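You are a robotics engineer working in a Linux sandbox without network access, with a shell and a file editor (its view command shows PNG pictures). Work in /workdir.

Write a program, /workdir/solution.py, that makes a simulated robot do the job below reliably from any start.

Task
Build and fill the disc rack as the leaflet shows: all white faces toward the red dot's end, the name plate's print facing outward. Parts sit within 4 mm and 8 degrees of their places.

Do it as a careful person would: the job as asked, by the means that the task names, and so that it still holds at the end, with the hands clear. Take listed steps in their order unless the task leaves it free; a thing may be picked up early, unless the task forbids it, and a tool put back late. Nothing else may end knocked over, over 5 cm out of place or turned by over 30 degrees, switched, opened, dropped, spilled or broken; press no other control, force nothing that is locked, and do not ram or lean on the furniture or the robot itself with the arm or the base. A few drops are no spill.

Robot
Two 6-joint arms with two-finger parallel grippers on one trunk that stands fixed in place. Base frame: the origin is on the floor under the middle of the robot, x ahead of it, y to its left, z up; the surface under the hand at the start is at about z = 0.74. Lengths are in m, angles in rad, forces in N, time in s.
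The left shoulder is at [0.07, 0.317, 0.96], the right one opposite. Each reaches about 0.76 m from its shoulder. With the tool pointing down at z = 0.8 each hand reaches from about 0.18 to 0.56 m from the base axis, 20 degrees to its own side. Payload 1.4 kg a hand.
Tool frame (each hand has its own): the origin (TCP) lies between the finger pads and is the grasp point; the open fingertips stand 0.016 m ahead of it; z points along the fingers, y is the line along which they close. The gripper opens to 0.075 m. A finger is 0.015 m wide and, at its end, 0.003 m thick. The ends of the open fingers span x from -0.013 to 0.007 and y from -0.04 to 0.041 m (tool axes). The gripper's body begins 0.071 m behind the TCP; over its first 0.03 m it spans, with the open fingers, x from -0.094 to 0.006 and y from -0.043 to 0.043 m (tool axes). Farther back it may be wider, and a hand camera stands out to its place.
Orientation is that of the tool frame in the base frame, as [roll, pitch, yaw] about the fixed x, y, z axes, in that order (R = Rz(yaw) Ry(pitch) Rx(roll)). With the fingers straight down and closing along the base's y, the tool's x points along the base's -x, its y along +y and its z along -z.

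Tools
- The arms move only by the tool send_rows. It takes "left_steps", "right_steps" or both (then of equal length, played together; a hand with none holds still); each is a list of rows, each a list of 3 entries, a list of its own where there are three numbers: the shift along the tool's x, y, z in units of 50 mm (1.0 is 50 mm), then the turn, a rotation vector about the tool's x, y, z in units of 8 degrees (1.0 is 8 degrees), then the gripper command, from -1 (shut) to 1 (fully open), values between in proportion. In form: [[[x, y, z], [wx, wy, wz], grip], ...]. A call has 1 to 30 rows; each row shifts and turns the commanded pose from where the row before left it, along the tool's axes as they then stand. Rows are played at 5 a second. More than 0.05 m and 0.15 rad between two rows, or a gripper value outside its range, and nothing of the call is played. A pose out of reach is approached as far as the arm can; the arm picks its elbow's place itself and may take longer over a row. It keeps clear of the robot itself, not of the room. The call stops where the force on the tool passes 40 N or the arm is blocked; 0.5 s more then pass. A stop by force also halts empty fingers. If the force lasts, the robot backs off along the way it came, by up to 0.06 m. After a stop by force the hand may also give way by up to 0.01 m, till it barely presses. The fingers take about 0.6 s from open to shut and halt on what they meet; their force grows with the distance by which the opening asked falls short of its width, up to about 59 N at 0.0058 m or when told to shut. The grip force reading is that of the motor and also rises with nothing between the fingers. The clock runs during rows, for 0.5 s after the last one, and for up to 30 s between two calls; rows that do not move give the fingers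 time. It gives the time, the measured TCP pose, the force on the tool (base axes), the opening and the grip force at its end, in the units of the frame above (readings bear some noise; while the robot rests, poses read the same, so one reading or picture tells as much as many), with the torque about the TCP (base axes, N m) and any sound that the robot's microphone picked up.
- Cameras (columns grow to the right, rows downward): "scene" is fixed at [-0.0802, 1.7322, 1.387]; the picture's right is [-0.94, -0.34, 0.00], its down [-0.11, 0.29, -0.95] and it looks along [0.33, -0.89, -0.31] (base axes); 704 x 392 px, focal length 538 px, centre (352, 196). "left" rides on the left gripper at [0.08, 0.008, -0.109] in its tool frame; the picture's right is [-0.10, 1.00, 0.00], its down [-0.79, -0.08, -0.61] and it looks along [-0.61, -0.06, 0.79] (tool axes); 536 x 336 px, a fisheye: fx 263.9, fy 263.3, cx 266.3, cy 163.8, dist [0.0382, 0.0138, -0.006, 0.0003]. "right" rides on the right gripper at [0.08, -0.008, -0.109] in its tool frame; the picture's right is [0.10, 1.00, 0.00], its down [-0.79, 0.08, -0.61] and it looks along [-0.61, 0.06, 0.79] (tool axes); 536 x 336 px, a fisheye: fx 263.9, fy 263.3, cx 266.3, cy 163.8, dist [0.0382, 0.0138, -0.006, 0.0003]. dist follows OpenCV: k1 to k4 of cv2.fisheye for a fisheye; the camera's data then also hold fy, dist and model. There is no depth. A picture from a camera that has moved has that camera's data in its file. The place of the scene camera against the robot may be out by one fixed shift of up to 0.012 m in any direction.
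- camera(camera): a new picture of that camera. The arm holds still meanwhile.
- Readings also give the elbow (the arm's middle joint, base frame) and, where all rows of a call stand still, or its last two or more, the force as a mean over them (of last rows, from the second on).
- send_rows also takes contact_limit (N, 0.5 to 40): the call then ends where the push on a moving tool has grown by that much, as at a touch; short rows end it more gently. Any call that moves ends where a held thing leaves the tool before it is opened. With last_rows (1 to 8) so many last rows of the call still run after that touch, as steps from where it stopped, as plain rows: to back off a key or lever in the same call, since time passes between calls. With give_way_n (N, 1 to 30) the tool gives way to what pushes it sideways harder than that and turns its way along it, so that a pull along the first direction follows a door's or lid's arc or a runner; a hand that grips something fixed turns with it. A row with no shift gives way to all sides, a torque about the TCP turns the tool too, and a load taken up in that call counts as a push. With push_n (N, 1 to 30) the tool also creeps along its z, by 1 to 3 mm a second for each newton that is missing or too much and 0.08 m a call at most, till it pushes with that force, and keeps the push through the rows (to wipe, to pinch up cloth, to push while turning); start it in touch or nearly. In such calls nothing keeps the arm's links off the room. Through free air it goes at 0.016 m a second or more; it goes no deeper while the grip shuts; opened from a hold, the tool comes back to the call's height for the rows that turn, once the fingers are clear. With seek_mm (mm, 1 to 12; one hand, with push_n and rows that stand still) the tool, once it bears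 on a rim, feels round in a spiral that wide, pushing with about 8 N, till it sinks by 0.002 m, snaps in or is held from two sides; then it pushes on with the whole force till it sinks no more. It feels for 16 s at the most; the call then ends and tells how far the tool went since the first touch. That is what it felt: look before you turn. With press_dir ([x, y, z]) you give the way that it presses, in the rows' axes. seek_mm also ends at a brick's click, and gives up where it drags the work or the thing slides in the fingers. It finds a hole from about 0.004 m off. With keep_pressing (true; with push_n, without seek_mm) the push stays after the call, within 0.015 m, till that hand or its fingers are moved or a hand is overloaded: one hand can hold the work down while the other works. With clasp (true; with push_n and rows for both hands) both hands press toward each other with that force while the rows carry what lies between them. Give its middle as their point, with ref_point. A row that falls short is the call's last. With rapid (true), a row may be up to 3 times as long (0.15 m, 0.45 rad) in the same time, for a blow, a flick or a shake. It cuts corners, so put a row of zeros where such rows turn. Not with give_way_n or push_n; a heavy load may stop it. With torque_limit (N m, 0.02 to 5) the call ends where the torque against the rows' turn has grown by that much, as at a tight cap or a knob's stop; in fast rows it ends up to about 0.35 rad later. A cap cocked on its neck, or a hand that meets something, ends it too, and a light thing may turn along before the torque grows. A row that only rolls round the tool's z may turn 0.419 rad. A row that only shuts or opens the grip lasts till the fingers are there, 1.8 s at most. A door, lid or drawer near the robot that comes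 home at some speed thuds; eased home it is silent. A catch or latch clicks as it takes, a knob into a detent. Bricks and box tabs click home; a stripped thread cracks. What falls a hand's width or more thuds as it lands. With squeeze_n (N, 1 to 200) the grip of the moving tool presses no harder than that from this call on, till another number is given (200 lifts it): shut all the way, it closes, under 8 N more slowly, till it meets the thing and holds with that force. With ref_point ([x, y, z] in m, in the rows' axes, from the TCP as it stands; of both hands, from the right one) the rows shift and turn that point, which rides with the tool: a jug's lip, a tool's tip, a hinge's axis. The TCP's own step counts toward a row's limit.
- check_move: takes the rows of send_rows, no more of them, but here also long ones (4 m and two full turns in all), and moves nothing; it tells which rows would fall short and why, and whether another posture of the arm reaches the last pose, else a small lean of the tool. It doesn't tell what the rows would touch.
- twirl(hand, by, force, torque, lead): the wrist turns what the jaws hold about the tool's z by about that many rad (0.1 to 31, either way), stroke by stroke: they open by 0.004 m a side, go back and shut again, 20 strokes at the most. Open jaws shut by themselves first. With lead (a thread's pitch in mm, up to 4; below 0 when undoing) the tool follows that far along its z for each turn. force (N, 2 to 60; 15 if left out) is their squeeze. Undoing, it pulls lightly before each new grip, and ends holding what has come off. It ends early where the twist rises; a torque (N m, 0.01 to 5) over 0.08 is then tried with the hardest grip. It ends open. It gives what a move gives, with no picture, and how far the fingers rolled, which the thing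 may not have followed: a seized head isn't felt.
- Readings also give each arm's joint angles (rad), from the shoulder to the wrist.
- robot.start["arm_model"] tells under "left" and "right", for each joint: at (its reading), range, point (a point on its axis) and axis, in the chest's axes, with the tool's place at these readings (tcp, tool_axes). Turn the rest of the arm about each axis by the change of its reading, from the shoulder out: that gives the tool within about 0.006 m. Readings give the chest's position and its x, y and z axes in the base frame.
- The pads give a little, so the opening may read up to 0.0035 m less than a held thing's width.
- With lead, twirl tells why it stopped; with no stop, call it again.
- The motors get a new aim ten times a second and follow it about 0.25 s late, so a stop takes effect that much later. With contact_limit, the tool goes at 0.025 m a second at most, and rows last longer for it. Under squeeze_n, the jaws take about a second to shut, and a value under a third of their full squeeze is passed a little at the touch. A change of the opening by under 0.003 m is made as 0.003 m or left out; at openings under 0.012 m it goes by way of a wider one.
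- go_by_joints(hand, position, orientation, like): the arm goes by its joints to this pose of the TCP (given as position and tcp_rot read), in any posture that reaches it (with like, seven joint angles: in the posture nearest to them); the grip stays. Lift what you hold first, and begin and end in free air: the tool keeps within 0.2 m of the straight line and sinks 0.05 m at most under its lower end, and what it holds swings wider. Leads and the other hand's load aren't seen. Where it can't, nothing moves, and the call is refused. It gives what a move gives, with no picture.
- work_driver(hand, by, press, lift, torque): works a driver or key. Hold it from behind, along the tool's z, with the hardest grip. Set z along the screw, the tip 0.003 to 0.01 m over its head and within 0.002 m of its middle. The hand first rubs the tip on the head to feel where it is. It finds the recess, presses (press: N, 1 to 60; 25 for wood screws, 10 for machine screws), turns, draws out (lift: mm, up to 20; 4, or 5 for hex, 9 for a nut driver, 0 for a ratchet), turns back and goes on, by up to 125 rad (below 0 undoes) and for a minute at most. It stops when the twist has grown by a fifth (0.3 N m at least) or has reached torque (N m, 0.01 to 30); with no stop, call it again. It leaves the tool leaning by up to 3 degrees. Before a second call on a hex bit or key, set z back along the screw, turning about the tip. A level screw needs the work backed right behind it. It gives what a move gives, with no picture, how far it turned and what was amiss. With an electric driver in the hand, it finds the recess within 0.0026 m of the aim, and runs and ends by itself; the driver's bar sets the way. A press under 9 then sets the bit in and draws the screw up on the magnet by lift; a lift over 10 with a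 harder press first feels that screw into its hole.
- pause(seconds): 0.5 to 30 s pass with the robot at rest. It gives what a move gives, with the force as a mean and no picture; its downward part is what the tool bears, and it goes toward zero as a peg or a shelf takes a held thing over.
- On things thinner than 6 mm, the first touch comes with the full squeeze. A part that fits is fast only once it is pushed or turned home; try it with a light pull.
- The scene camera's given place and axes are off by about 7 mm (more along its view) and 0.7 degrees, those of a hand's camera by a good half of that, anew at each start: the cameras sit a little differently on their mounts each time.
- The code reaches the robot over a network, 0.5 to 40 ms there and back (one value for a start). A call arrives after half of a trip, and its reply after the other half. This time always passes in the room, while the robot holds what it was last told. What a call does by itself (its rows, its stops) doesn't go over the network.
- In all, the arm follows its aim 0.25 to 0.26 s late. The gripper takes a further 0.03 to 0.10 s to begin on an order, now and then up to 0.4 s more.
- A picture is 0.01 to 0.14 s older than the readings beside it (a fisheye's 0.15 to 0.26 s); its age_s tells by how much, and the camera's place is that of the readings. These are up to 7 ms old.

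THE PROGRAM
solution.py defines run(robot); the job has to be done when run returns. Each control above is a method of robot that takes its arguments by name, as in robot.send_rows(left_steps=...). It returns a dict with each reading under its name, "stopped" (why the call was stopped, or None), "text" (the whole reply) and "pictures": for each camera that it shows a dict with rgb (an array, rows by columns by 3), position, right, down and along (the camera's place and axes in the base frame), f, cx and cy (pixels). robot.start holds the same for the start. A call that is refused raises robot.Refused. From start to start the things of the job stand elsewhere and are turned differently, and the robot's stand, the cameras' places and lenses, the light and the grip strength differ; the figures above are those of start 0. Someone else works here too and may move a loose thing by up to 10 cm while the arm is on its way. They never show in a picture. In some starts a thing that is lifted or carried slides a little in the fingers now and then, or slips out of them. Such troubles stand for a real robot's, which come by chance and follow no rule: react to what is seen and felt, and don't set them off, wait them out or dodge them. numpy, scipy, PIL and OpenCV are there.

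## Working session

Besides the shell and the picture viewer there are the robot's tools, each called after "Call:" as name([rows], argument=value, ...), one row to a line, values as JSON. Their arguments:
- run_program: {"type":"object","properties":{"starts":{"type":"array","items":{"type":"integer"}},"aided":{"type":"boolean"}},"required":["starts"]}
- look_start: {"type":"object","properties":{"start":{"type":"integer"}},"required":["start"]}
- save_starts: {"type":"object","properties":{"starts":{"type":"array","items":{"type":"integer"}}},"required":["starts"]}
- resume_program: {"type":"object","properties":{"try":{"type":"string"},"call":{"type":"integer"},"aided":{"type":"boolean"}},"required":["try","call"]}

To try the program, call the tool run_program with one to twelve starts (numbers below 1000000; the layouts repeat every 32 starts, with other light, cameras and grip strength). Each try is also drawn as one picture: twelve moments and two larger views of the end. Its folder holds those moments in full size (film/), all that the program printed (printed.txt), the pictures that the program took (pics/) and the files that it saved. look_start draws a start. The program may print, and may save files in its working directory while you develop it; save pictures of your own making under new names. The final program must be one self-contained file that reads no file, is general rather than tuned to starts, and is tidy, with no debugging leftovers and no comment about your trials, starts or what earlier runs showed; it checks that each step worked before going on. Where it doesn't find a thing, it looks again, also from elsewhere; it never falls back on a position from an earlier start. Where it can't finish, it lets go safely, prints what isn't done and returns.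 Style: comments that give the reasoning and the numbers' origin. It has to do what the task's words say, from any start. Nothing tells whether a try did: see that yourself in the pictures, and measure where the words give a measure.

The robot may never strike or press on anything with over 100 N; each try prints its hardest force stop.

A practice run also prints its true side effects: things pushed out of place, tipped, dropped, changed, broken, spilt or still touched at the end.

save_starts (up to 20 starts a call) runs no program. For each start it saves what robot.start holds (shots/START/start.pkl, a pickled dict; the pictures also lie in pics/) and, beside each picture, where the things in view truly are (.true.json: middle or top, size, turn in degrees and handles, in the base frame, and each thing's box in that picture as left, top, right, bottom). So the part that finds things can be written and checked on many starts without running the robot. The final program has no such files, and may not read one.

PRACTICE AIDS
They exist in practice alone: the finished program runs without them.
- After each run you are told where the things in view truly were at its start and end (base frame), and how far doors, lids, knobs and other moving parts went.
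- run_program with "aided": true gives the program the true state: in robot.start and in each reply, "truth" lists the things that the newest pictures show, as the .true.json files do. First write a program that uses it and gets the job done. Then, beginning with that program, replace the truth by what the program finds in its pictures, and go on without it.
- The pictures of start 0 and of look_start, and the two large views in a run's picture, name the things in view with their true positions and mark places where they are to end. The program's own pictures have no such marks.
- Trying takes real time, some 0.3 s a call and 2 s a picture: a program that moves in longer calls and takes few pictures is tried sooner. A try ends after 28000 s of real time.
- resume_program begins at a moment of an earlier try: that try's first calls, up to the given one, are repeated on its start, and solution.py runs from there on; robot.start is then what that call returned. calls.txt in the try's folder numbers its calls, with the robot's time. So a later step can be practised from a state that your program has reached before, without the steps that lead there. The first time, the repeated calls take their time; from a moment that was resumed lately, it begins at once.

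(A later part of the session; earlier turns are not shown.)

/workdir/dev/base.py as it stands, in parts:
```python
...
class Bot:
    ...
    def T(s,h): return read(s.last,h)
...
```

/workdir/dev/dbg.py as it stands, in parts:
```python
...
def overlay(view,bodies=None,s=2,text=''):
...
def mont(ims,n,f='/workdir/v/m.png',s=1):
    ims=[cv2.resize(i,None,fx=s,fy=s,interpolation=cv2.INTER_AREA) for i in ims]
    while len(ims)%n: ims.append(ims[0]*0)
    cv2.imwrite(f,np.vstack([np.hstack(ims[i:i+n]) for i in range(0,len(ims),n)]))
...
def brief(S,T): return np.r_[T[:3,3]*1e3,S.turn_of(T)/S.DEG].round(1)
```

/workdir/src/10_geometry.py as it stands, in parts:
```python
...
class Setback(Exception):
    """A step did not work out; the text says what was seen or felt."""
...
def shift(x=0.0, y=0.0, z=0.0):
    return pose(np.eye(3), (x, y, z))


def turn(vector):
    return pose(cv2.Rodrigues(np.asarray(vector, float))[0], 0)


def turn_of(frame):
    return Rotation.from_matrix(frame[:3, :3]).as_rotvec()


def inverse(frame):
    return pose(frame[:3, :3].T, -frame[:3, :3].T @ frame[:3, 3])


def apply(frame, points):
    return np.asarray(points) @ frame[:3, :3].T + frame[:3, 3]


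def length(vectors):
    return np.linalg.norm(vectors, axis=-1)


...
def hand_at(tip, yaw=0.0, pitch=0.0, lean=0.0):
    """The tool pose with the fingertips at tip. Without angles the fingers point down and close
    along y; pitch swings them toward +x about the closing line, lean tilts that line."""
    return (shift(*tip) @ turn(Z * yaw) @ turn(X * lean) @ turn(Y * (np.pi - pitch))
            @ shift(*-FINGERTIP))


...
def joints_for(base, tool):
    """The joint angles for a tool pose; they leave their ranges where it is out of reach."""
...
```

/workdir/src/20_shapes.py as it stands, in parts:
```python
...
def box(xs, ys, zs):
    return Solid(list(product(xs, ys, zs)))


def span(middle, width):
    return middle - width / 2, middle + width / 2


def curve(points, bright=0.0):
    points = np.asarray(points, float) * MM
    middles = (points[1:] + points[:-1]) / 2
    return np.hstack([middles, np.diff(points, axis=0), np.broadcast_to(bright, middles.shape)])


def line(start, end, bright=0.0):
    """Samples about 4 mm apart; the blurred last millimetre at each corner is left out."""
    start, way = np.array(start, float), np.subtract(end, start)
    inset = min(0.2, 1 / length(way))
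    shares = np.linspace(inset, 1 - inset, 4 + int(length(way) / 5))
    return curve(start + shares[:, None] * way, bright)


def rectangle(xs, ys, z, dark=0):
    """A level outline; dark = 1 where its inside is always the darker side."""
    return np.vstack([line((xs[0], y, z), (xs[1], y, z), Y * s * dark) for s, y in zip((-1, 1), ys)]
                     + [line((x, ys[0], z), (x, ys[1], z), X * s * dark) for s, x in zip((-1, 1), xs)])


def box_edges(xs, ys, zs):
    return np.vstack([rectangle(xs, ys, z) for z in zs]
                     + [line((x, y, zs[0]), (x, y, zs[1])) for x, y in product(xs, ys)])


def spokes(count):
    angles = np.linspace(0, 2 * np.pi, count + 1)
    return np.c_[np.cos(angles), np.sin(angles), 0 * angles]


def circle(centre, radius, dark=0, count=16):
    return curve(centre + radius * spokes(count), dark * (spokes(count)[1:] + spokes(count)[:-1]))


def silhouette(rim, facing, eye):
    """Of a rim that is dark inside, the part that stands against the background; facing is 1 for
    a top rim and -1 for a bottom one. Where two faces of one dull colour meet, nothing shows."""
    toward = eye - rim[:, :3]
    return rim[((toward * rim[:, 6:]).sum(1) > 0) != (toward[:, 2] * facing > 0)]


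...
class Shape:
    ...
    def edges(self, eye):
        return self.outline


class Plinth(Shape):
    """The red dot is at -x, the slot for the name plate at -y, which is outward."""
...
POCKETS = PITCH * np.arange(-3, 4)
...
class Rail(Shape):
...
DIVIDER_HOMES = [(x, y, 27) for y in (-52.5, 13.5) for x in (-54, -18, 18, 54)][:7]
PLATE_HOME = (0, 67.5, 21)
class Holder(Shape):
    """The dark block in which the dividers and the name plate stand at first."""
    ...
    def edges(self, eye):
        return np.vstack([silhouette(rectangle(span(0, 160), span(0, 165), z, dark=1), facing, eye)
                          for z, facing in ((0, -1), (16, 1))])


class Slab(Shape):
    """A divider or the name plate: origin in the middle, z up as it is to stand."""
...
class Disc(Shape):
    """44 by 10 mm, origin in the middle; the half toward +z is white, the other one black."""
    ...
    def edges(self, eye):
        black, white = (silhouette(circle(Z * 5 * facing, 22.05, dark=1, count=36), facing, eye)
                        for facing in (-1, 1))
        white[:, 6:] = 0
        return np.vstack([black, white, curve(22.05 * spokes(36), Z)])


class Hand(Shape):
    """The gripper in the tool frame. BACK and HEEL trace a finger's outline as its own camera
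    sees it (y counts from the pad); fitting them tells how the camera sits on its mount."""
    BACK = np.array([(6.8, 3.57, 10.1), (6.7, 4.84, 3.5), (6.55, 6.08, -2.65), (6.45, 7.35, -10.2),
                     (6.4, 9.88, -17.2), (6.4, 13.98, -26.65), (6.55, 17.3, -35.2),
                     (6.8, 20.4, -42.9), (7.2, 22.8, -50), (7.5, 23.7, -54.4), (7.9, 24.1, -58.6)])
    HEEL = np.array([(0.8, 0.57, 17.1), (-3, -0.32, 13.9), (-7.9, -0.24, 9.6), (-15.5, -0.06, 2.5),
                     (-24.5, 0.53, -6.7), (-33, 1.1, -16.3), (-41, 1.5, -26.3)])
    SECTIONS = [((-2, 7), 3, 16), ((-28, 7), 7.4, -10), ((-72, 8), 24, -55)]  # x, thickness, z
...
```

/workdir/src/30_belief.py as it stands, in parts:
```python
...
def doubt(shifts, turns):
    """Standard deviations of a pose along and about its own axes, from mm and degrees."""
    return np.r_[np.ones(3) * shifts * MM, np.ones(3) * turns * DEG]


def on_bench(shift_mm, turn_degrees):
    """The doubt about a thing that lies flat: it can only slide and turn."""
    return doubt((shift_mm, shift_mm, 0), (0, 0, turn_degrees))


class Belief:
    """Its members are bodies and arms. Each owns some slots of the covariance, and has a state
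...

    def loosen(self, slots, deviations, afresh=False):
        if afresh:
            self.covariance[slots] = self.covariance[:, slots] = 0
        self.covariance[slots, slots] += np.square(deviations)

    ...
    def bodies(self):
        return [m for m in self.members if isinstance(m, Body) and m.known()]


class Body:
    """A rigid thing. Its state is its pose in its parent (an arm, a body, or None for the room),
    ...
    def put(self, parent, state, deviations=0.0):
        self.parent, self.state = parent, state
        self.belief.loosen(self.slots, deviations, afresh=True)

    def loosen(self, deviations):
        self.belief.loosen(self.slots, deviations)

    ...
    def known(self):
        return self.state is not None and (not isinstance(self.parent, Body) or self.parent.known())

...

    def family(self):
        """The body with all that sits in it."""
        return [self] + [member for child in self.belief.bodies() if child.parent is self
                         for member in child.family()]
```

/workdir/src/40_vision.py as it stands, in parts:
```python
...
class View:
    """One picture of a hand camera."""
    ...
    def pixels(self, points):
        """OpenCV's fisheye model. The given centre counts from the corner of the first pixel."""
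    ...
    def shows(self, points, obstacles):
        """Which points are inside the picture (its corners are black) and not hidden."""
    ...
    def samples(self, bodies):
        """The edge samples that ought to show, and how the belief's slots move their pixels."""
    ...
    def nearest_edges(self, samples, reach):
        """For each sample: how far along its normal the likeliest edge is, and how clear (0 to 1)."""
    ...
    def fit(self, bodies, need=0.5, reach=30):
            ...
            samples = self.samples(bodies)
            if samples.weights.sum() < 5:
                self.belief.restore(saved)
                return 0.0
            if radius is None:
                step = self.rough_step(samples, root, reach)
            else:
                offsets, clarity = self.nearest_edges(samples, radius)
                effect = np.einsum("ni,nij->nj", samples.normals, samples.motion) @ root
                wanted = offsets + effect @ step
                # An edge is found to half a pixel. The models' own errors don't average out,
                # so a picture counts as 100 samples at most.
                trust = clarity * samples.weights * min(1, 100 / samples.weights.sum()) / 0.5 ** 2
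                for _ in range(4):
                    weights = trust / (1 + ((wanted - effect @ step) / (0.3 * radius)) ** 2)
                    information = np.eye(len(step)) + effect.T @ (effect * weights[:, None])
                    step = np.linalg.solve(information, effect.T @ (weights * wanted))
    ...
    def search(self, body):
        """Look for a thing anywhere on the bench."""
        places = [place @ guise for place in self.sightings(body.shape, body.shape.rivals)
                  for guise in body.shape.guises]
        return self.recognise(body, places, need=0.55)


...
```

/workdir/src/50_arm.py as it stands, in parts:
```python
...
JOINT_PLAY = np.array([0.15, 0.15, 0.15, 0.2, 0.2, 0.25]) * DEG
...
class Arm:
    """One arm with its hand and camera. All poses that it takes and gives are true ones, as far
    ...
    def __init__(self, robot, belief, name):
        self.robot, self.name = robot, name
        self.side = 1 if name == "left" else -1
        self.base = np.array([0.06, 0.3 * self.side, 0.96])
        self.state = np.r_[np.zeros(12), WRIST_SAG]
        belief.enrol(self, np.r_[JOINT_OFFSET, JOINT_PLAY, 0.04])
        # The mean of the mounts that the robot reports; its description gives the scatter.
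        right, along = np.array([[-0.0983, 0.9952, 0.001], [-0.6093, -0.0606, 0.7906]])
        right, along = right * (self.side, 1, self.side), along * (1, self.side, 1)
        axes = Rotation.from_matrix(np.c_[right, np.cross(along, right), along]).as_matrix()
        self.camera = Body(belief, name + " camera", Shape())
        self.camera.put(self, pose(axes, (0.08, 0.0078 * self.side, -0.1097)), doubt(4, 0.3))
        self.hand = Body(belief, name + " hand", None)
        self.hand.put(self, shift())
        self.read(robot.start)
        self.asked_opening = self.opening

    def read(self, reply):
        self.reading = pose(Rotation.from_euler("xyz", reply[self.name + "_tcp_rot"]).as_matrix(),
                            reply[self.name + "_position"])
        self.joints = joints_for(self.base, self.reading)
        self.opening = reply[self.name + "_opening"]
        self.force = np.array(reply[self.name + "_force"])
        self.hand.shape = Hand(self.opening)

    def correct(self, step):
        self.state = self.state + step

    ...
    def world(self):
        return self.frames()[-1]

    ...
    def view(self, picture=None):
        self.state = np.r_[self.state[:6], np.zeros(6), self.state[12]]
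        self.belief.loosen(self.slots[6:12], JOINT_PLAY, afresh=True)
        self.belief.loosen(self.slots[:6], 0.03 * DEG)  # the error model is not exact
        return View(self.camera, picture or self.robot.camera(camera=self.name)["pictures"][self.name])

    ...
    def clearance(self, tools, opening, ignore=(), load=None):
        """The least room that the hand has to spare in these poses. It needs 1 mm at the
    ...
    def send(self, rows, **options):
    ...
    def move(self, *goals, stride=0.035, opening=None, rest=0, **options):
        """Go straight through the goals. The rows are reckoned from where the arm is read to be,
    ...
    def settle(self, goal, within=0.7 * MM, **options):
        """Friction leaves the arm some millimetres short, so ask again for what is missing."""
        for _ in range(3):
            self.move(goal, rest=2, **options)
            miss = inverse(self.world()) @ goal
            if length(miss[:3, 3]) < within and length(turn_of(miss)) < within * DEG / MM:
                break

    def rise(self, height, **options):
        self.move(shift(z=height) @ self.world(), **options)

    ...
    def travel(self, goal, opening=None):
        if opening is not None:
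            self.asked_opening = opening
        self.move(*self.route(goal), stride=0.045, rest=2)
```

View /workdir/v/m.png

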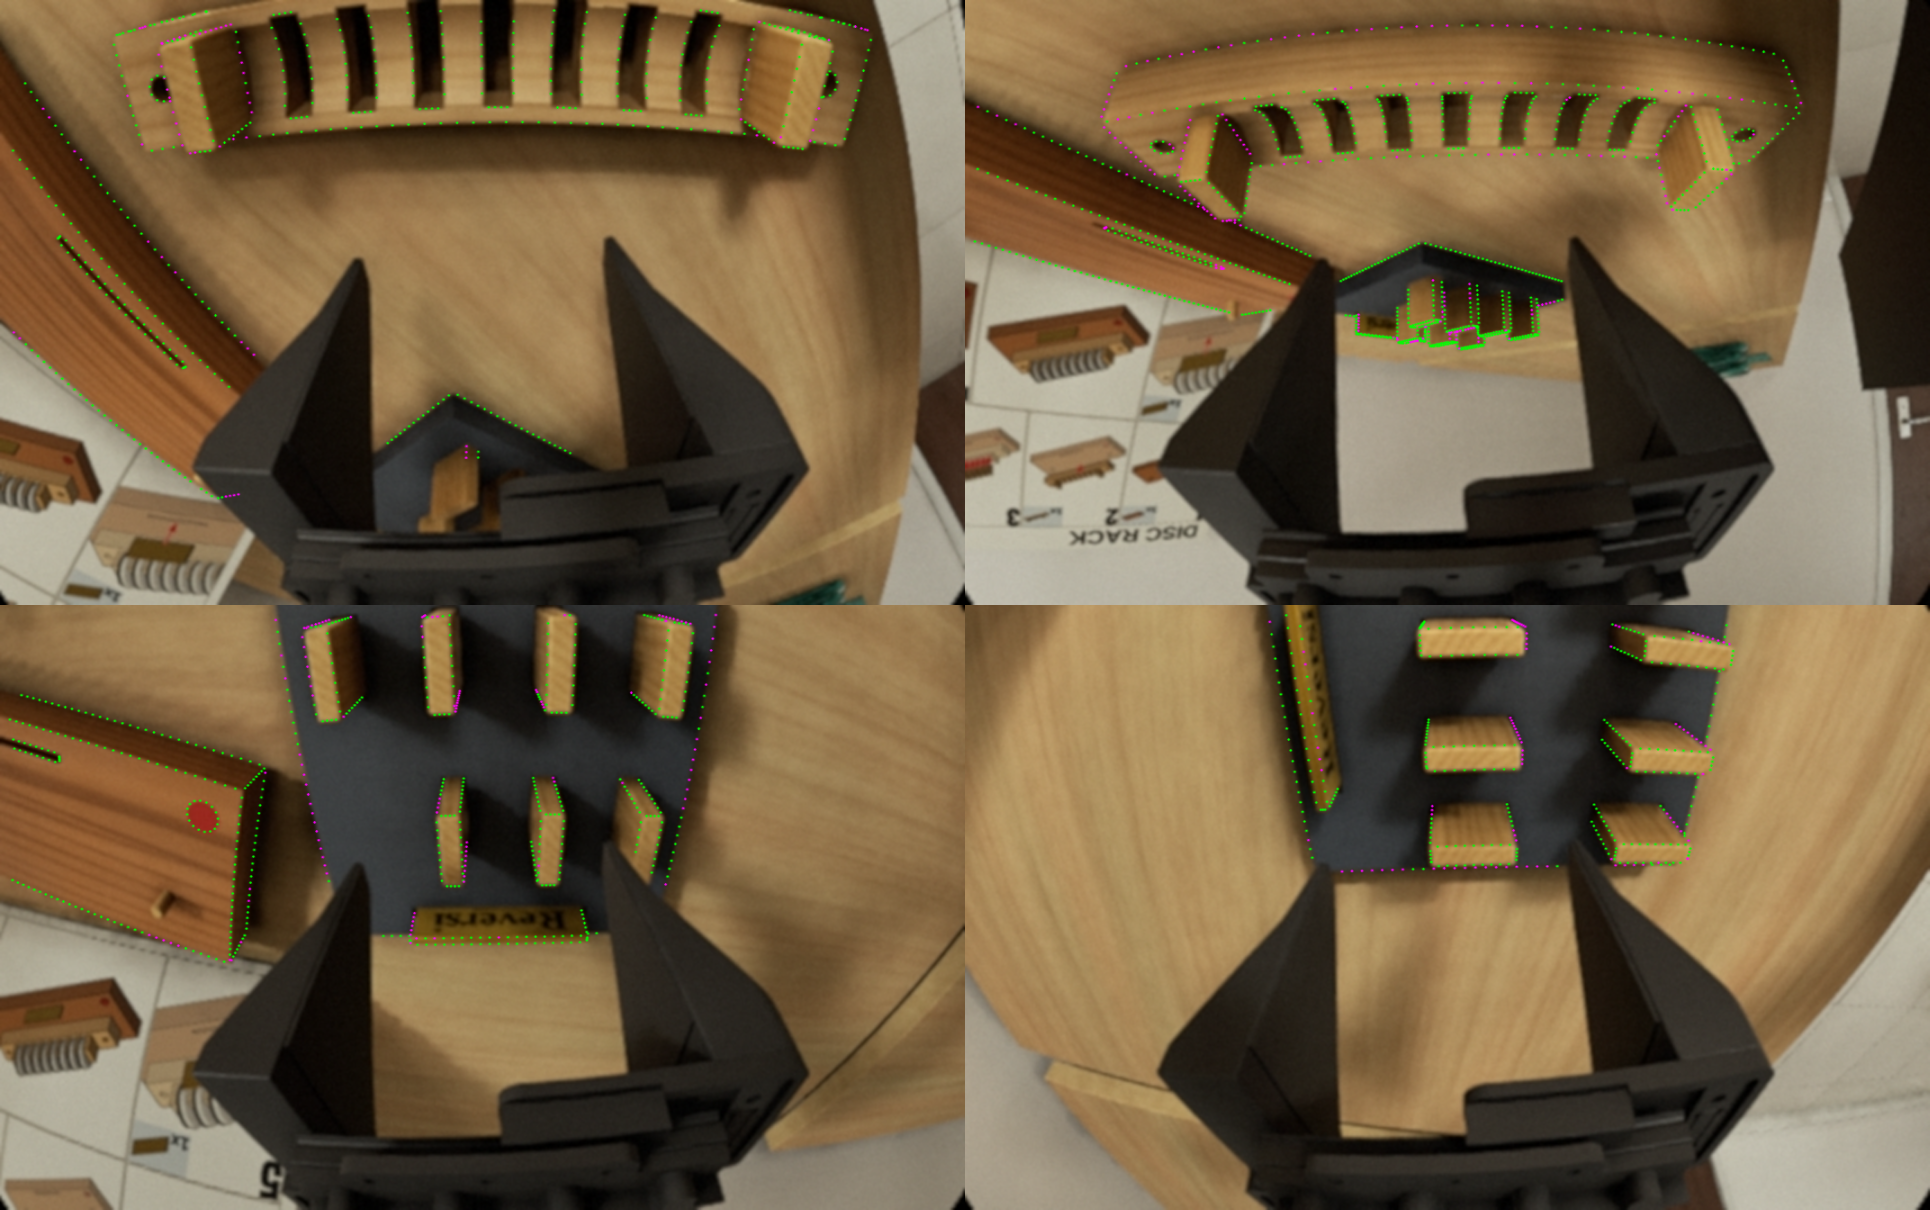

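```bash
cd /workdir && python3 - <<'E'
p='src/20_shapes.py'; s=open(p).read()
s=s.replace('''        return np.vstack([black, white, curve(22.05 * spokes(36), Z)])
''','''        bearing, spread = np.arctan2(eye[1], eye[0]), np.arccos(min(1, 22 * MM / length(eye[:2])))
        flanks = [turn(Z * (bearing + side * spread))[:3, 0] * 22.05 for side in (-1, 1)]
        return np.vstack([black, white, curve(22.05 * spokes(36), Z)]
                         + [line(flank - 5 * Z, flank + 5 * Z) for flank in flanks])
''')
s=s.replace('''class Hand(Shape):''','''class Shelf(Shape):
    """The robot's own beam that carries the arms, in the base frame."""
    solids = [box((-70, 160), (-450, 450), (825, 895))]


class Hand(Shape):''')
open(p,'w').write(s)
p='src/50_arm.py'; s=open(p).read()
s=s.replace('''        self.state = np.r_[self.state[:6], np.zeros(6), self.state[12]]
        self.belief.loosen(self.slots[6:12], JOINT_PLAY, afresh=True)
''','''        self.belief.loosen(self.slots[6:12], 0.6 * JOINT_PLAY)
''')
s=s.replace('''        self.joints = joints_for(self.base, self.reading)
''','''        joints = joints_for(self.base, self.reading)
        kept = np.exp(-abs(joints - self.joints) / (5 * DEG))  # of what was known about the play
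        self.state = self.state * np.r_[np.ones(6), kept, 1]
        self.belief.loosen(self.slots[6:12], JOINT_PLAY * np.sqrt(1 - kept ** 2), kept)
        self.joints = joints
''')
s=s.replace('''        self.read(robot.start)
''','''        self.joints = np.zeros(6)
        self.read(robot.start)
''')
open(p,'w').write(s)
p='src/30_belief.py'; s=open(p).read()
s=s.replace('''    def loosen(self, slots, deviations, afresh=False):
        if afresh:
            self.covariance[slots] = self.covariance[:, slots] = 0
''','''    def loosen(self, slots, deviations, kept=1.0):
        """Keep this share of the slots' old errors, and add new ones."""
        self.covariance[:, slots] *= kept
        self.covariance.T[:, slots] *= kept
''').replace("deviations, afresh=True)","deviations, kept=0.0)")
s=s.replace('''    def family(self):''','''    def root(self):
        """The thing on the bench in which the body sits, or the body itself."""
        return self.parent.root() if isinstance(self.parent, Body) else self

    def family(self):''')
open(p,'w').write(s)
E
cat > src/60_job.py <<'E'
# ---------------------------------------------------------------------------------------------
# The job
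# ---------------------------------------------------------------------------------------------

HALF_TURNS = [shift(), turn(Z * np.pi)]
PITCHES = np.arange(-25, 51, 5) * DEG


class Job:
    def __init__(self, robot):
        self.belief = belief = Belief()
        self.left, self.right = Arm(robot, belief, "left"), Arm(robot, belief, "right")
        Body(belief, "shelf", Shelf()).put(None, shift())
        self.plinth = Body(belief, "plinth", Plinth())
        self.rail = Body(belief, "rail", Rail())
        self.holder = Body(belief, "holder", Holder())
        self.plate = Body(belief, "name plate", Slab(80, 4, 30))
        self.dividers = [Body(belief, f"divider {k + 1}", Slab(8, 30, 42)) for k in range(7)]
        self.discs = [Body(belief, f"disc {k + 1}", Disc()) for k in range(8)]
        for part, home in zip(self.dividers + [self.plate], DIVIDER_HOMES + [PLATE_HOME]):
            part.put(self.holder, shift(*np.array(home) * MM), doubt((0.4, 0.4, 0.1), 1))
        for arm in (self.left, self.right):
            arm.view(robot.start["pictures"][arm.name]).fit([arm.hand])

    # -- finding things

    def overlook(self, arm, spot):
        """A picture of this spot of the bench from 0.33 m up. Near-shut fingers hide the least."""
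        way = np.array(spot[:2]) - arm.base[:2]
        out = np.clip(length(way) - 0.05, 0.25, 0.42)
        pitch = np.interp(length(way), (0.2, 0.45, 0.7), (-15, 0, 20)) * DEG
        goal = hand_at((*arm.base[:2] + way * out / length(way), TABLE + 0.21), np.arctan2(way[1], way[0]), pitch)
        arm.travel(goal, None if arm.load() else 0.015)
        arm.move(rest=1)
        return arm.view()

    def survey(self):
        things = [self.plinth, self.holder, self.rail]
        for spot in ((0.45, 0.3), (0.3, 0.25), (0.45, 0.08), (0.45, 0.5), (0.55, -0.1)):
            if all(thing.known() for thing in things):
                return
            view = self.overlook(self.left, spot)
            view.fit([self.left.hand])
            for thing in things:
                view.fit(thing.family(), 0.7) if thing.known() else view.search(thing)
        if not all(thing.known() for thing in things):
            raise Setback("not found: " + ", ".join(t.name for t in things if not t.known()))

    def sight(self, arm, body):
        view, root, load = arm.view(), body.root(), arm.load()
        if root.parent is None:
            root.loosen(on_bench(2.5, 0 if root in self.discs else 0.8))
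        if not (view.fit(root.family(), need=0.65) or root.parent is None and view.search(root)):
            raise Setback(f"the {root.name} is not where it was")
        if load:
            view.fit([load])
        return view

    # -- handling

    def aim(self, arm, body, place, within):
        """Bring the tool, or the part that it holds, to a place in the body's frame, by sight."""
        def goal():
            return body.world() @ place @ inverse(arm.load().state if arm.load() else shift())

        for _ in range(5):
            if length((goal() - arm.world())[:2, 3]) > 0.07:
                arm.travel(goal())
            arm.settle(goal(), max(within / 2, 0.4 * MM), stride=0.02)
            view = self.sight(arm, body)
            miss = inverse(arm.world() @ shift(*FINGERTIP)) @ goal() @ shift(*FINGERTIP)
            NOTE("aim", body.name, miss)
            if length(miss[:3, 3] * (0.7, 1, 0.4)) < within and length(turn_of(miss)) < 1.2 * within * DEG / MM:
                break
        return view

    def plan(self, arm, part, grips, opening, parent, seats, pick=True):
        options = []
        for (cost, grip), (more, seat) in product(grips, seats):
            poses = [part.world() @ grip] * pick + [parent.world() @ seat @ grip]
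            slack = min(arm.slack(shift(z=z) @ tool) for tool in poses for z in (0, 0.05))
            if slack > 0:
                options.append((cost + more + 3 * max(0, 0.35 - slack), poses, grip, seat))
        for _, poses, grip, seat in sorted(options, key=lambda option: option[0]):
            if arm.clearance(poses, opening, ignore=[part]).min() > -3 * MM:
                return grip, seat
        raise Setback(f"no way to reach the {part.name} and its place")

    def close_on(self, arm, part, grip, width):
        arm.move(opening=0, rest=3)
        if not width - 4 * MM < arm.opening < width + 2 * MM:
            raise Setback(f"the fingers shut to {arm.opening / MM:.0f} mm on the {part.name}")
        miss = inverse(arm.world()) @ part.world() @ grip
        closing = abs(grip[:3, 1])
        part.put(arm, shift(miss[0, 3], 0, miss[2, 3]) @ turn(Y * turn_of(miss)) @ inverse(grip),
                 doubt(1.5 - 1.35 * closing, 0.3 + 1.7 * closing))

    def take(self, arm, part, grip, width, opening, hover):
        arm.asked_opening = opening
        up = part.world()[2, :3]
        self.aim(arm, part, shift(*up * hover) @ grip, 2 * MM)
        self.aim(arm, part, grip, 1.2 * MM)
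        self.close_on(arm, part, grip, width)
        arm.rise(0.04, stride=0.012)

    def insert(self, arm, parent, seat, depth, hover):
        part = arm.load()
        self.aim(arm, parent, shift(z=hover) @ seat, 4 * MM)
        self.aim(arm, parent, shift(z=depth + 4 * MM) @ seat, 0.5 * MM)

        def tool(x=0.0, y=0.0, z=0.0):
            return parent.world() @ shift(x, y, z) @ seat @ inverse(part.state)

        def height():
            return (inverse(parent.world()) @ part.world())[2, 3] - seat[2, 3]

        arm.move(tool(z=depth - 7 * MM), stride=0.004, rest=1)
        NOTE("down", height() / MM, arm.force)
        if height() > depth - 3 * MM:
            reply = arm.send([shift()] * 3, push_n=6, seek_mm=3, press_dir=list(-arm.world()[2, :3]))
            NOTE("seek", height() / MM, reply["text"][:400])
        self.sight(arm, parent)
        NOTE("in", inverse(seat) @ inverse(parent.world()) @ part.world())
        arm.move(shift(z=-height() - 2 * MM) @ arm.world(), stride=0.006, rest=1)
        self.sight(arm, parent)
        NOTE("home", inverse(seat) @ inverse(parent.world()) @ part.world(), arm.force)
        arm.move(opening=arm.opening + 7 * MM, rest=2)
        part.put(parent, seat, doubt(0.4, 0.7))
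        arm.rise(0.035, stride=0.012)

    # -- the leaflet's steps

    def mount_rail(self):
        grips = [(abs(pitch - 12 * DEG), turn(Z * yaw) @ hand_at((-8 * MM * (1 - pitch / (22 * DEG)), 0, 8 * MM), 0, pitch))
                 for yaw in (-np.pi / 2, np.pi / 2) for pitch in PITCHES if pitch >= 0]
        seats = [(0, shift(0, 18 * MM, 26 * MM) @ flip) for flip in HALF_TURNS]
        grip, seat = self.plan(self.left, self.rail, grips, 35 * MM, self.plinth, seats)
        self.left.asked_opening = 35 * MM
        self.aim(self.left, self.rail, shift(z=0.06) @ grip, 4 * MM)
        self.take(self.left, self.rail, grip, 30 * MM, 35 * MM, 20 * MM)
        self.insert(self.left, self.plinth, seat, 16 * MM, 35 * MM)

    def set_divider(self, part, x):
        grips = [(abs(pitch - 8 * DEG), hand_at((0, 0, 8 * MM), yaw, pitch))
                 for yaw in (-np.pi / 2, np.pi / 2) for pitch in PITCHES]
        seats = [(0, shift(x * MM, 0, 21 * MM) @ flip) for flip in HALF_TURNS]
        grip, seat = self.plan(self.left, part, grips, 14 * MM, self.rail, seats)
        self.take(self.left, part, grip, 8 * MM, 26 * MM, 28 * MM)
        self.insert(self.left, self.rail, seat, 24 * MM, 55 * MM)

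    def set_plate(self):
        grips = [(abs(pitch - 8 * DEG), hand_at((0, 0, 4 * MM), yaw, pitch))
                 for yaw in (0, np.pi) for pitch in PITCHES]
        grip, seat = self.plan(self.left, self.plate, grips, 14 * MM, self.plinth, [(0, shift(0, -42 * MM, 29 * MM))])
        self.take(self.left, self.plate, grip, 4 * MM, 24 * MM, 35 * MM)
        self.insert(self.left, self.plinth, seat, 12 * MM, 55 * MM)


def run(robot):
    job = Job(robot)
    job.right.travel(hand_at((0.3, -0.35, 0.95)))
    job.survey()
    job.mount_rail()
    for part, x in zip(job.dividers[:4], POCKETS):
        job.set_divider(part, x)
    job.set_plate()
E
cat > src/90_dev.py <<'E'


# ---- development hooks
import sys, os, time, pickle, traceback
sys.path.insert(0, '/workdir/dev')
import dbg
_S = SimpleNamespace(turn_of=turn_of, DEG=DEG)
_G = SimpleNamespace(n=0, view=None, t=0.0, calls=0, log=None, fits=[])
def NOTE(*a):
    f = lambda x: (dbg.brief(_S, x) if x.shape == (4, 4) else x.round(2)) if isinstance(x, np.ndarray) else round(float(x), 2) if isinstance(x, float) else x
    if _G.log: print(f'{_G.t:.0f}s c{_G.calls} p{_G.n}', *map(f, a), ' '.join(_G.fits), file=_G.log, flush=True)
    _G.fits = []
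def _flush():
    if _G.view is not None:
        cv2.imwrite(f'ov/{_G.n:03d}.jpg', dbg.overlay(_G.view, text=f'{_G.n} {_G.t:.0f}s'), [1, 85]); _G.view = None
_view, _send, _fit, _run = Arm.view, Arm.send, View.fit, run
def _v(self, picture=None):
    _flush(); v = _view(self, picture); _G.n += 1; _G.calls += picture is None; _G.view = v
    pickle.dump((self, v.picture), open(f'ov/{_G.n:03d}.pkl', 'wb')); return v
def _s(self, rows, **k):
    _flush(); r = _send(self, rows, **k); _G.t = r['time_s']; _G.calls += (len(rows) + 29) // 30
    print(f'{_G.t:.1f} c{_G.calls}', self.name, len(rows), k, dbg.brief(_S, self.reading)[:3], (self.joints / DEG).round(1), self.force, round(self.opening * 1e3, 1), file=_G.moves, flush=True)
    if r['stopped']: NOTE('STOPPED', r['stopped'])
    return r
def _f(self, bodies, *a, **k):
    r = _fit(self, bodies, *a, **k); _G.fits.append(f'{bodies[0].name[:3]}:{r:.2f}'); return r
Arm.__getstate__ = lambda s: {k: v for k, v in s.__dict__.items() if k != 'robot'}
def run(robot):
    import types
    m = types.ModuleType('sol'); m.__dict__.update(globals()); sys.modules['sol'] = m
    for c in list(globals().values()):
        if isinstance(c, type) and c.__module__ == Setback.__module__ and c is not Setback: c.__module__ = 'sol'
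    Arm.view, Arm.send, View.fit = _v, _s, _f
    os.makedirs('ov', exist_ok=True); _G.log = open('log.txt', 'w'); _G.moves = open('moves.txt', 'w'); t = time.time()
    try: _run(robot)
    except Exception: NOTE(traceback.format_exc()); print(traceback.format_exc()[-300:])
    _flush(); print(f'robot {_G.t:.0f}s, real {time.time() - t:.0f}s, cpu {time.process_time():.0f}s, {_G.n} pictures')
E
cat > build.sh <<'E'
#!/bin/sh
# build.sh [final]: join the parts into solution.py; without "final" the logging hooks are appended
cd /workdir
if [ "$1" = final ]; then cat src/[0-8]*.py | grep -v '^ *NOTE(' > solution.py; else cat src/*.py > solution.py; fi
python3 -m py_compile solution.py && wc -l solution.py
E
chmod +x build.sh; ./build.sh
```

```text
1033 solution.py
```

Call:
run_program(starts=[1])

```text
start 1: the program ran to its end; ended at 101 s after 77 calls; force stops 0; side effects: rack divider is still touched; picture: runs/007_start1/film.png
truly, at the start (base frame, m): rack plinth middle [0.491, 0.236, 0.761], turned -102.0 degrees; rack rail middle [0.28, 0.29, 0.764], turned -37.0 degrees; divider middle [0.4, 0.546, 0.767], turned -79.0 degrees; divider middle [0.407, 0.511, 0.767], turned -79.0 degrees; divider middle [0.414, 0.475, 0.767], turned -79.0 degrees; divider middle [0.421, 0.44, 0.767], turned -79.0 degrees; divider middle [0.465, 0.559, 0.767], turned -79.0 degrees; divider middle [0.472, 0.523, 0.767], turned -79.0 degrees; divider middle [0.479, 0.488, 0.767], turned -79.0 degrees; name plate middle [0.528, 0.516, 0.761], turned -79.0 degrees; show disc middle [0.257, -0.067, 0.745], turned -118.0 degrees; show disc middle [0.245, 0.012, 0.745], turned -105.0 degrees; show disc middle [0.597, -0.099, 0.745], turned 31.0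 degrees; show disc middle [0.398, 0.021, 0.745], turned -97.0 degrees; show disc middle [0.498, -0.046, 0.745], turned -79.0 degrees; show disc middle [0.491, -0.188, 0.745], turned -24.0 degrees
truly, at the end (base frame, m): rack plinth middle [0.491, 0.236, 0.761], turned -102.0 degrees; rack rail middle [0.508, 0.232, 0.792], turned -102.0 degrees; divider middle [0.5, 0.174, 0.806], turned -103.0 degrees; divider middle [0.407, 0.511, 0.767], turned -79.0 degrees; divider middle [0.414, 0.475, 0.767], turned -79.0 degrees; divider middle [0.421, 0.44, 0.767], turned -79.0 degrees; divider middle [0.465, 0.559, 0.767], turned -79.0 degrees; divider middle [0.472, 0.523, 0.767], turned -79.0 degrees; divider middle [0.479, 0.488, 0.767], turned -79.0 degrees; name plate middle [0.528, 0.516, 0.761], turned -79.0 degrees; show disc middle [0.257, -0.067, 0.745], turned -118.0 degrees; show disc middle [0.245, 0.012, 0.745], turned -105.0 degrees; show disc middle [0.597, -0.099, 0.745], turned 31.0 degrees; show disc middle [0.398, 0.021, 0.745], turned -97.0 degrees; show disc middle [0.498, -0.046, 0.745], turned -79.0 degrees; show disc middle [0.491, -0.188, 0.745], turned -24.0 degrees
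~~~~~^^^^^^^^^^^^^^^^^^^^^^^^^^^^^^^^^^^^^^^^^^^^^^
  File "solution.py", line 955, in insert
    self.sight(arm, parent)
    ~~~~~~~~~~^^^^^^^^^^^^^
  File "solution.py", line 884, in sight
    raise Setback(f"the {root.name} is not where it was")
<run_path>.Setback: the plinth is not where it was

robot 101s, real 108s, cpu 9s, 23 pictures
```

```bash
cd /workdir && head -40 runs/007_start1/log.txt | cut -c1-420; tail -22 runs/007_start1/moves.txt | cut -c1-150; cat > dev/ov.py <<'E'
from dbg import *
# ov.py run scale cols [box=x0,y0,x1,y1] numbers...
a=sys.argv[1:]; d=sorted(glob.glob(f'/workdir/runs/*{a[0]}'))[-1]; b=(0,0,536,336)
if a[3].startswith('box='): b=tuple(map(int,a.pop(3)[4:].split(',')))
mont([cv2.imread(f'{d}/ov/{int(n):03d}.jpg')[2*b[1]:2*b[3],2*b[0]:2*b[2]] for n in a[3:]],int(a[2]),s=float(a[1]))
E
python3 dev/ov.py 007_start1 .6 3 3 6 11 18 22 23
```

```text
16s c10 p5 aim rail [ 0.3  0.2  0.8 -0.6  0.1 -0.1] lef:0.95 rig:0.95 lef:0.97 pli:0.87 pli:0.99 pli:0.71 pli:0.72 hol:0.00 hol:0.00 hol:0.00 hol:0.79 hol:0.00 hol:0.00 hol:0.00 hol:0.00 rai:0.00 rai:0.00 rai:0.00 rai:0.00 lef:0.90 pli:0.97 hol:0.80 rai:0.90 rai:0.77 rai:0.82 rai:0.73 rai:0.76
20s c14 p6 aim rail [ 2.2  0.8 -0.3 -0.1  0.1  0.1] rai:0.72
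23s c17 p7 aim rail [-0.3 -0.2  0.1  0.1 -0.2 -0.2] rai:0.74
30s c22 p8 aim plinth [-2.4 -2.1 -2.   0.2  0.3 -0. ] pli:0.87 rai:0.75
34s c26 p9 aim plinth [ 1.3 -0.1 -0.7  0.1 -0.1 -0.1] pli:0.85 rai:0.76
38s c30 p10 aim plinth [-0.9  0.7 -0.9 -0.  -0.1  0.1] pli:0.88 rai:0.74
41s c34 p11 aim plinth [ 0.6  1.2  1.  -0.2  0.1 -0.1] pli:0.84 rai:0.75
45s c38 p12 aim plinth [ 0.1  0.1  1.1  0.2  0.  -0.2] pli:0.86 rai:0.76
46s c39 p12 down 9.62 [ 0.1 -0.8  0. ] 
46s c40 p13 in [-0.5 -0.2  9.6  0.1  0.1 -0.1] pli:0.84 rai:0.78
48s c42 p14 home [-0.5 -0.2  0.2 -0.1  0.1 -0.1] [-3.4 -0.6  4.8] pli:0.86 rai:0.78
55s c47 p15 aim divider 1 [-0.5  1.5  0.6  0.2 -0.3  0.7] hol:0.82
58s c51 p16 aim divider 1 [-1.4  1.8 -1.4 -0.1 -0.2  0.3] hol:0.77
62s c55 p17 aim divider 1 [ 2.5 -0.3  1.4  0.2  0.2 -0.2] hol:0.74
65s c59 p18 aim divider 1 [ 0.6 -0.2 -0.3 -0.1  0.   0.1] hol:0.75
73s c64 p19 aim rail [ 0.3 -3.5 -1.7  0.3  0.1 -0.2] pli:0.82 div:0.76
77s c68 p20 aim rail [ 1.1  0.1 -2.  -0.   0.   0.4] pli:0.82 div:0.77
80s c72 p21 aim rail [-0.1 -0.2  0.5 -0.1 -0.   0.2] pli:0.81 div:0.64
82s c73 p21 down 21.45 [ 6.  -1.5 10.2] 
99s c74 p21 seek 21.3 time_s: 98.8
left_position: [0.4953, 0.1779, 0.8341]
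left_tcp_rot: [3.142, 0.162, 2.838]
left_force: [-8.0, 1.1, 6.6]
left_mean force: [-0.45, -0.04, 8.27]
left_ft_torque: [0.0, 0.05, 0.08]
left_opening: 0.0068
left_grip_force: 59.1
left_joint angles: [0.276, 0.815, 0.0, 1.246, 0.918, 1.567, -0.028]
left_elbow: [0.2641, 0.2419, 1.141]
right_position: [0.3018, -0.3514, 0.9656]
right_tcp_rot: [-3.14 
99s c75 p22 in [-0.5 -1.1 22.5 -0.1 -0.6 -0.5] pli:0.80 div:0.75
101s c77 p23 Traceback (most recent call last):
  File "solution.py", line 1031, in run
    try: _run(robot)
         ~~~~^^^^^^^
  File "solution.py", line 995, in run
    job.set_divider(part, x)
    ~~~~~~~~~~~~~~~^^^^^^^^^
  File "solution.py", line 979, in set_divider
56.1 c48 left 4 {} [400.2 547.9 795.1] [34.9 41.6 76.3 52.4  4.3 28.1] [0.5 0.3 1.9] 26.2
57.2 c49 left 3 {} [399.6 545.4 790.1] [34.7 42.  76.8 51.8  4.1 27.8] [-0.7  0.6  1.1] 26.2
58.4 c50 left 3 {} [398.4 545.  789.8] [34.8 41.9 77.1 51.7  4.2 27.7] [ 5.   3.2 -1.6] 26.2
59.6 c52 left 3 {} [400.3 547.1 792.7] [34.8 41.9 76.4 52.1  4.1 27.7] [-2.5 -0.6 -0.8] 26.2
60.7 c53 left 3 {} [397.1 546.2 791.1] [34.9 41.6 77.2 51.8  4.1 28.2] [ 3.1  2.1 -2.1] 26.2
61.8 c54 left 3 {} [400.4 548.3 792.8] [34.9 41.8 76.4 51.9  4.2 28.1] [-3.8 -2.6  0.6] 26.2
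63.1 c56 left 3 {} [398.5 546.5 790.7] [34.8 41.9 76.9 51.9  4.1 28.3] [1.  0.4 1.5] 26.2
64.2 c57 left 3 {} [397.1 547.6 790.5] [35.1 41.8 77.  51.8  4.1 28.1] [ 1.7 -0.6  1.4] 26.2
65.3 c58 left 3 {} [398.9 547.8 790.9] [35.1 41.9 76.8 51.7  4.5 28.1] [-3.5 -2.5  0.9] 26.2
66.8 c60 left 3 {} [399.  547.7 790.9] [35.1 41.9 76.8 51.7  4.5 28.1] [-1.   0.4  1. ] 7.1
68.1 c61 left 4 {} [399.9 547.3 828.9] [35.  38.4 73.4 58.6  4.5 28.1] [-0.1  0.3 -3. ] 6.8
72.1 c62 left 17 {} [499.  178.8 871.5] [-15.8  44.9  52.2  72.8  -0.8   0.5] [-0.1 -0.9  0.4] 6.8
73.2 c63 left 3 {} [497.4 177.9 865.7] [-16.   45.4  52.7  72.4  -0.8   0.7] [ 3.7 -0.9  1.5] 6.8
74.7 c65 left 4 {} [496.5 175.1 841.3] [-16.3  46.6  56.3  67.7  -0.8   0.6] [0.5 0.8 1.7] 6.8
75.8 c66 left 3 {} [495.5 174.2 838.7] [-16.3  46.8  56.4  67.6  -0.5   0. ] [-5.9  1.5  0.6] 6.8
77.0 c67 left 3 {} [496.2 174.6 838.8] [-16.2  46.8  56.4  67.4  -0.5  -0. ] [ 4.5 -0.8  0.3] 6.8
78.3 c69 left 3 {} [493.7 175.3 839. ] [-16.2  46.1  57.6  66.9  -0.4   0.4] [ 6.8 -2.  -0.5] 6.8
79.4 c70 left 3 {} [496.5 174.5 841.7] [-16.2  46.1  56.9  67.   -0.4   0.3] [-5.1  1.  -0.6] 6.8
80.5 c71 left 3 {} [495.1 174.6 841.4] [-16.3  46.2  56.8  67.5  -0.5   0.2] [-7.   2.3 -0.3] 6.8
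82.0 c73 left 4 {} [494.  175.2 834.3] [-16.3  46.7  57.7  66.4  -0.6   0.3] [ 6.  -1.5 10.2] 6.8
98.8 c74 left 3 {'push_n': 6, 'seek_mm': 3, 'press_dir': [np.float64(0.1647268069098462), np.float64(0.001452781997252414), np.float64(0.9863381613370
100.7 c76 left 6 {} [505.3 175.2 820.2] [-15.8  47.3  59.9  60.7   0.1   1.3] [ 2.4 -0.8 18.6] 7.5
```

View /workdir/v/m.png

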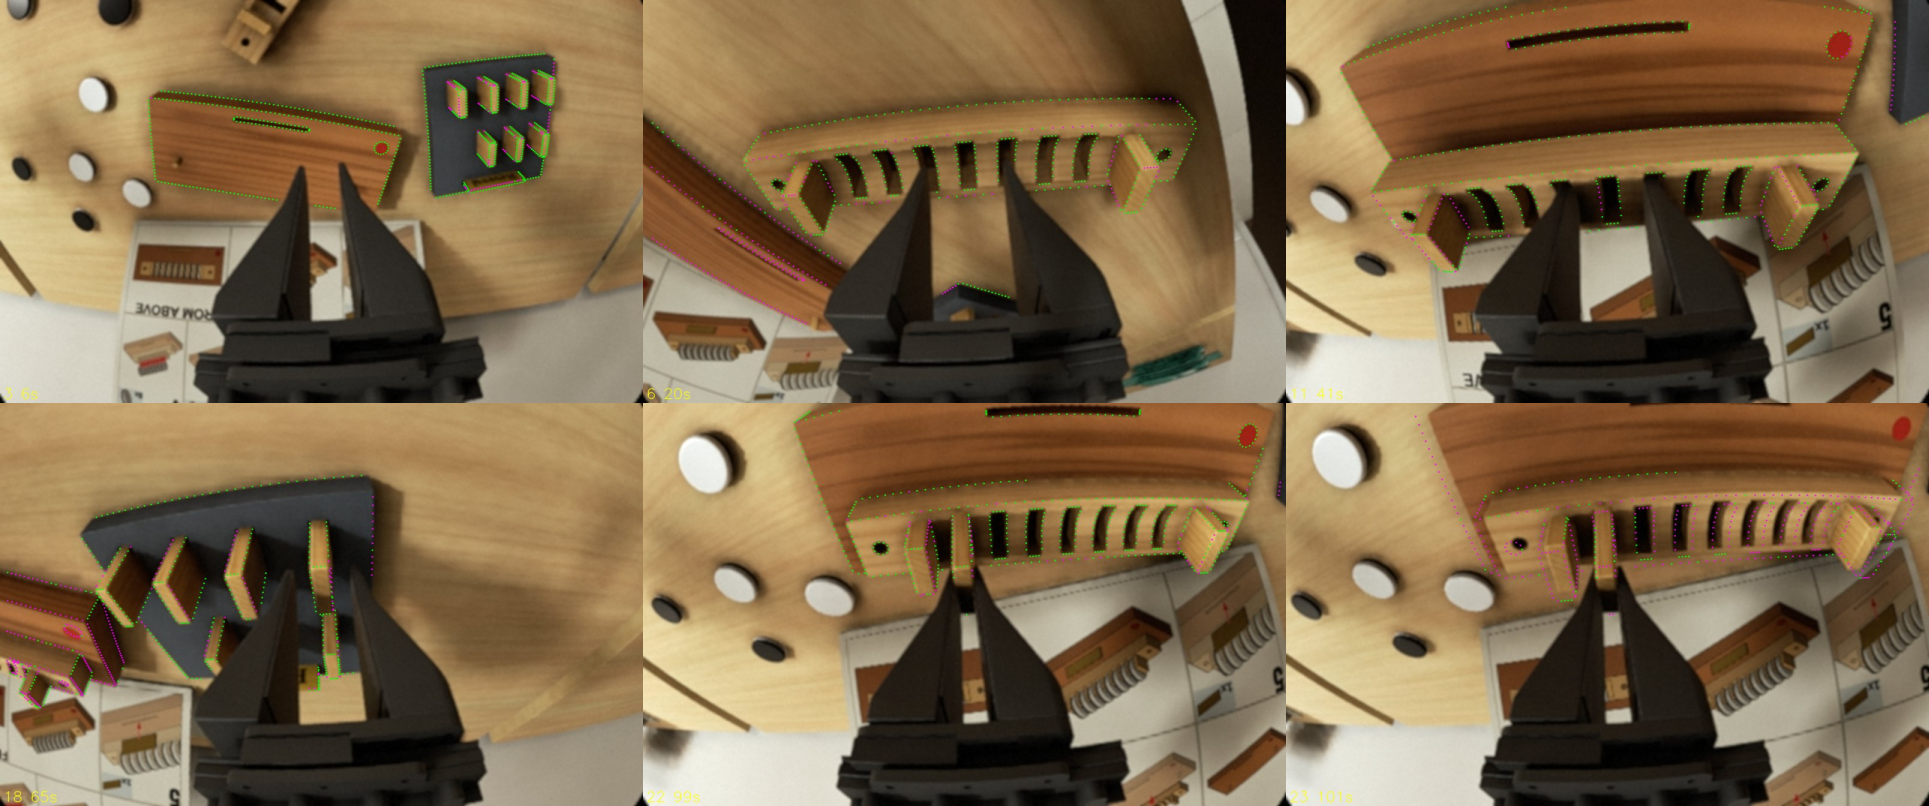

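```bash
cd /workdir && ls runs/007_start1/film; tail -6 runs/007_start1/calls.txt | cut -c1-400; python3 -c "
import cv2; print(cv2.imread('runs/007_start1/film.png').shape)"
```

```text
00_0s.png
01_5s.png
02_16s.png
03_22s.png
04_29s.png
05_41s.png
06_46s.png
07_60s.png
08_65s.png
09_72s.png
10_99s.png
11_101s.png
72 80.5 s camera
73 82.0 s send_rows
74 98.8 s send_rows
75 98.8 s camera
76 100.7 s send_rows
77 100.7 s camera
(1000, 1280, 3)
```

View /workdir/runs/007_start1/film.png

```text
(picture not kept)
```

```bash
cd /workdir/dev && cat > g7.py <<'E'
from dbg import *
S=load(); from sol import *
G=dict(pH=27,pL=280,pW=110,p0=0,sy=-42,sl=81,sw=5,dx=-122,dy=-36,dr=8, rH=24,rW=40,rL=236,pitch=19.5,kw=8.9,kl=31,cR=22.5,cz=19,ex=79,et=10,ew=30,hx=104,hr=4.5, hH=16,hW=160,hL=165,hy=0,dt=8,dw=30)
FIX=dict(pL=.1,pW=.2,p0=.01,rL=.1,rW=.2)
def plinth(g,eye): return np.vstack([rectangle(span(0,280),span(0,110),0)*np.tile([g['pL']/280,g['pW']/110,1],3)+np.r_[0,0,z*MM,[0]*6] for z in(g['p0'],g['pH'])]+[rectangle(span(0,82),span(0,4),0,1)*np.tile([g['sl']/82,g['sw']/4,1],3)+np.r_[0,g['sy']*MM,g['pH']*MM,[0]*6],circle((g['dx'],g['dy'],g['pH']),g['dr'])])
def sb(c,s,s0): return box_edges(*(span(0,v) for v in s0))*np.tile(np.divide(s,s0),3)+np.r_[np.array(c)*MM,[0]*6]
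def rail(g,eye):
    H=g['rH'];E=[sb((0,0,H/2),(g['rL'],g['rW'],H),(236,40,24))]; ys=np.linspace(-12,12,9); zs=g['cz']+g['cR']-np.sqrt(g['cR']**2-ys**2)
    for s in(-1,1):
        E+=[sb((s*g['ex'],0,36),(g['et'],g['ew'],24),(10,30,24)),circle((s*g['hx'],0,H),g['hr'],1,10)]
        for k in range(-3,4):
            x=k*g['pitch'];E+=[curve(np.c_[0*ys+x+s*g['kw']/2,ys,zs],X*s),line((x-4,s*g['kl']/2,H),(x+4,s*g['kl']/2,H),Y*s)]
    return np.vstack(E)
def holder(g,eye):
    E=[silhouette(rectangle(span(0,160),span(0,165),z,1),f,eye)*np.tile([g['hW']/160,g['hL']/165,g['hH']/16],3)+np.r_[0,g['hy']*MM,[0]*7] for z,f in((0,-1),(16,1))]
    return np.vstack(E)
def div(g,eye): return sb((0,0,0),(g['dt'],g['dw'],42),(8,30,42))
Plinth.solids=[box(span(0,276),span(0,106),(0,24))]
Rail.solids=[box(span(0,233),span(s*17.75,2.5),(1,21)) for s in(-1,1)]+[box(span(s*96,41),span(0,38),(1,21)) for s in(-1,1)]+[box(span(s*79,8.5),span(0,28),(21,47.5)) for s in(-1,1)]+[box(span(0,148),span(0,31),(0,16))]
items=[]
for d in sys.argv[1:]:
  for f in sorted(glob.glob(f'/workdir/runs/{d}/ov/*.pkl'))[2:]:
    arm,pic=pickle.load(open(f,'rb')); v=View(arm.camera,pic)
    for b in arm.belief.bodies():
        fn=dict(pli=plinth,rai=rail,hol=holder,div=div).get(b.name[:3])
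        if fn: b.shape.edges=(lambda eye,fn=fn:fn(G,eye))
    for b in arm.belief.bodies():
        if b.name in('plinth','rail','holder'):
            fam=b.family() if b.name=='holder' else [b]
            if v.samples(fam).weights.sum()>90: items.append((v,b,fam))
print(len(items)); K=list(G); G0=dict(G)
for it,R in enumerate((4,3,3,2,2,2)):
    H=np.diag([1/FIX.get(k,3)**2*(100 if k in FIX else 1) for k in K]); r=H@np.array([G0[k]-G[k] for k in K]); sup={}
    for v,b,fam in items:
        eye=v.camera.world()[:3,3]
        def pts(): return np.vstack([apply(c.world(),c.shape.edges(apply(inverse(c.world()),eye))[:,:3]) for c in fam])
        P=pts(); ok=v.shows(P,v.belief.bodies()); m=v.samples(fam); o,c=v.nearest_edges(m,R); W=c*m.weights/(1+(o/(.3*R))**2)
        A=np.einsum('ni,nij->nj',m.normals,m.motion)[:,b.slots]; J=np.zeros((len(o),len(K)))
        for j,k in enumerate(K):
            if (j<10)!=(b.name=='plinth') or (j>22)!=(b.name=='holder'): continue
            G[k]+=.01; J[:,j]=((v.pixels(pts()[ok])-m.pixels)*m.normals).sum(1)/.01; G[k]-=.01
        Ai=np.linalg.inv(A.T@(A*W[:,None])+np.diag([1e5]*3+[1e3]*3)); Bm=J.T@(A*W[:,None]); x=Ai@A.T@(W*o)
        H+=J.T@(J*W[:,None])-Bm@Ai@Bm.T; r+=J.T@(W*o)-Bm@x; b.pend=(x,Ai@Bm.T); sup.setdefault(b.name,[]).append(np.average((abs(o)<.5)*c,weights=m.weights))
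    st=np.linalg.solve(H,r)
    for k,x in zip(K,st): G[k]+=x
    for v,b,fam in items: b.correct(b.pend[0]-b.pend[1]@st)
    print({k:round(np.mean(x),3).item() for k,x in sup.items()})
print(' '.join(f'{k}={G[k]:.2f}({e:.2f})' for k,e in zip(K,np.sqrt(np.diag(np.linalg.inv(H))))))
E
time python3 g7.py 007_start1; python3 ov.py 007_start1 1.5 2 box=100,0,420,170 19 22 21 13
```

```text
39
{'plinth': 0.254, 'holder': 0.166, 'rail': 0.362}
{'plinth': 0.662, 'holder': 0.652, 'rail': 0.519}
{'plinth': 0.697, 'holder': 0.695, 'rail': 0.604}
{'plinth': 0.714, 'holder': 0.592, 'rail': 0.641}
{'plinth': 0.743, 'holder': 0.652, 'rail': 0.663}
{'plinth': 0.747, 'holder': 0.592, 'rail': 0.684}
pH=26.94(0.24) pL=280.00(0.01) pW=110.00(0.02) p0=0.00(0.00) sy=-42.10(0.06) sl=82.08(0.25) sw=5.03(0.07) dx=-123.04(0.13) dy=-36.00(0.13) dr=8.31(0.07) rH=23.65(0.04) rW=39.98(0.02) rL=236.00(0.01) pitch=19.51(0.03) kw=8.97(0.05) kl=31.29(0.09) cR=22.88(0.98) cz=18.85(0.14) ex=79.06(0.05) et=8.44(0.06) ew=30.37(0.10) hx=104.38(0.10) hr=4.83(0.07) hH=15.46(0.35) hW=161.27(0.49) hL=165.27(2.70) hy=0.53(1.46) dt=7.04(0.06) dw=29.55(0.21)
real	0m8.460s
user	0m8.177s
sys	0m0.232s
```

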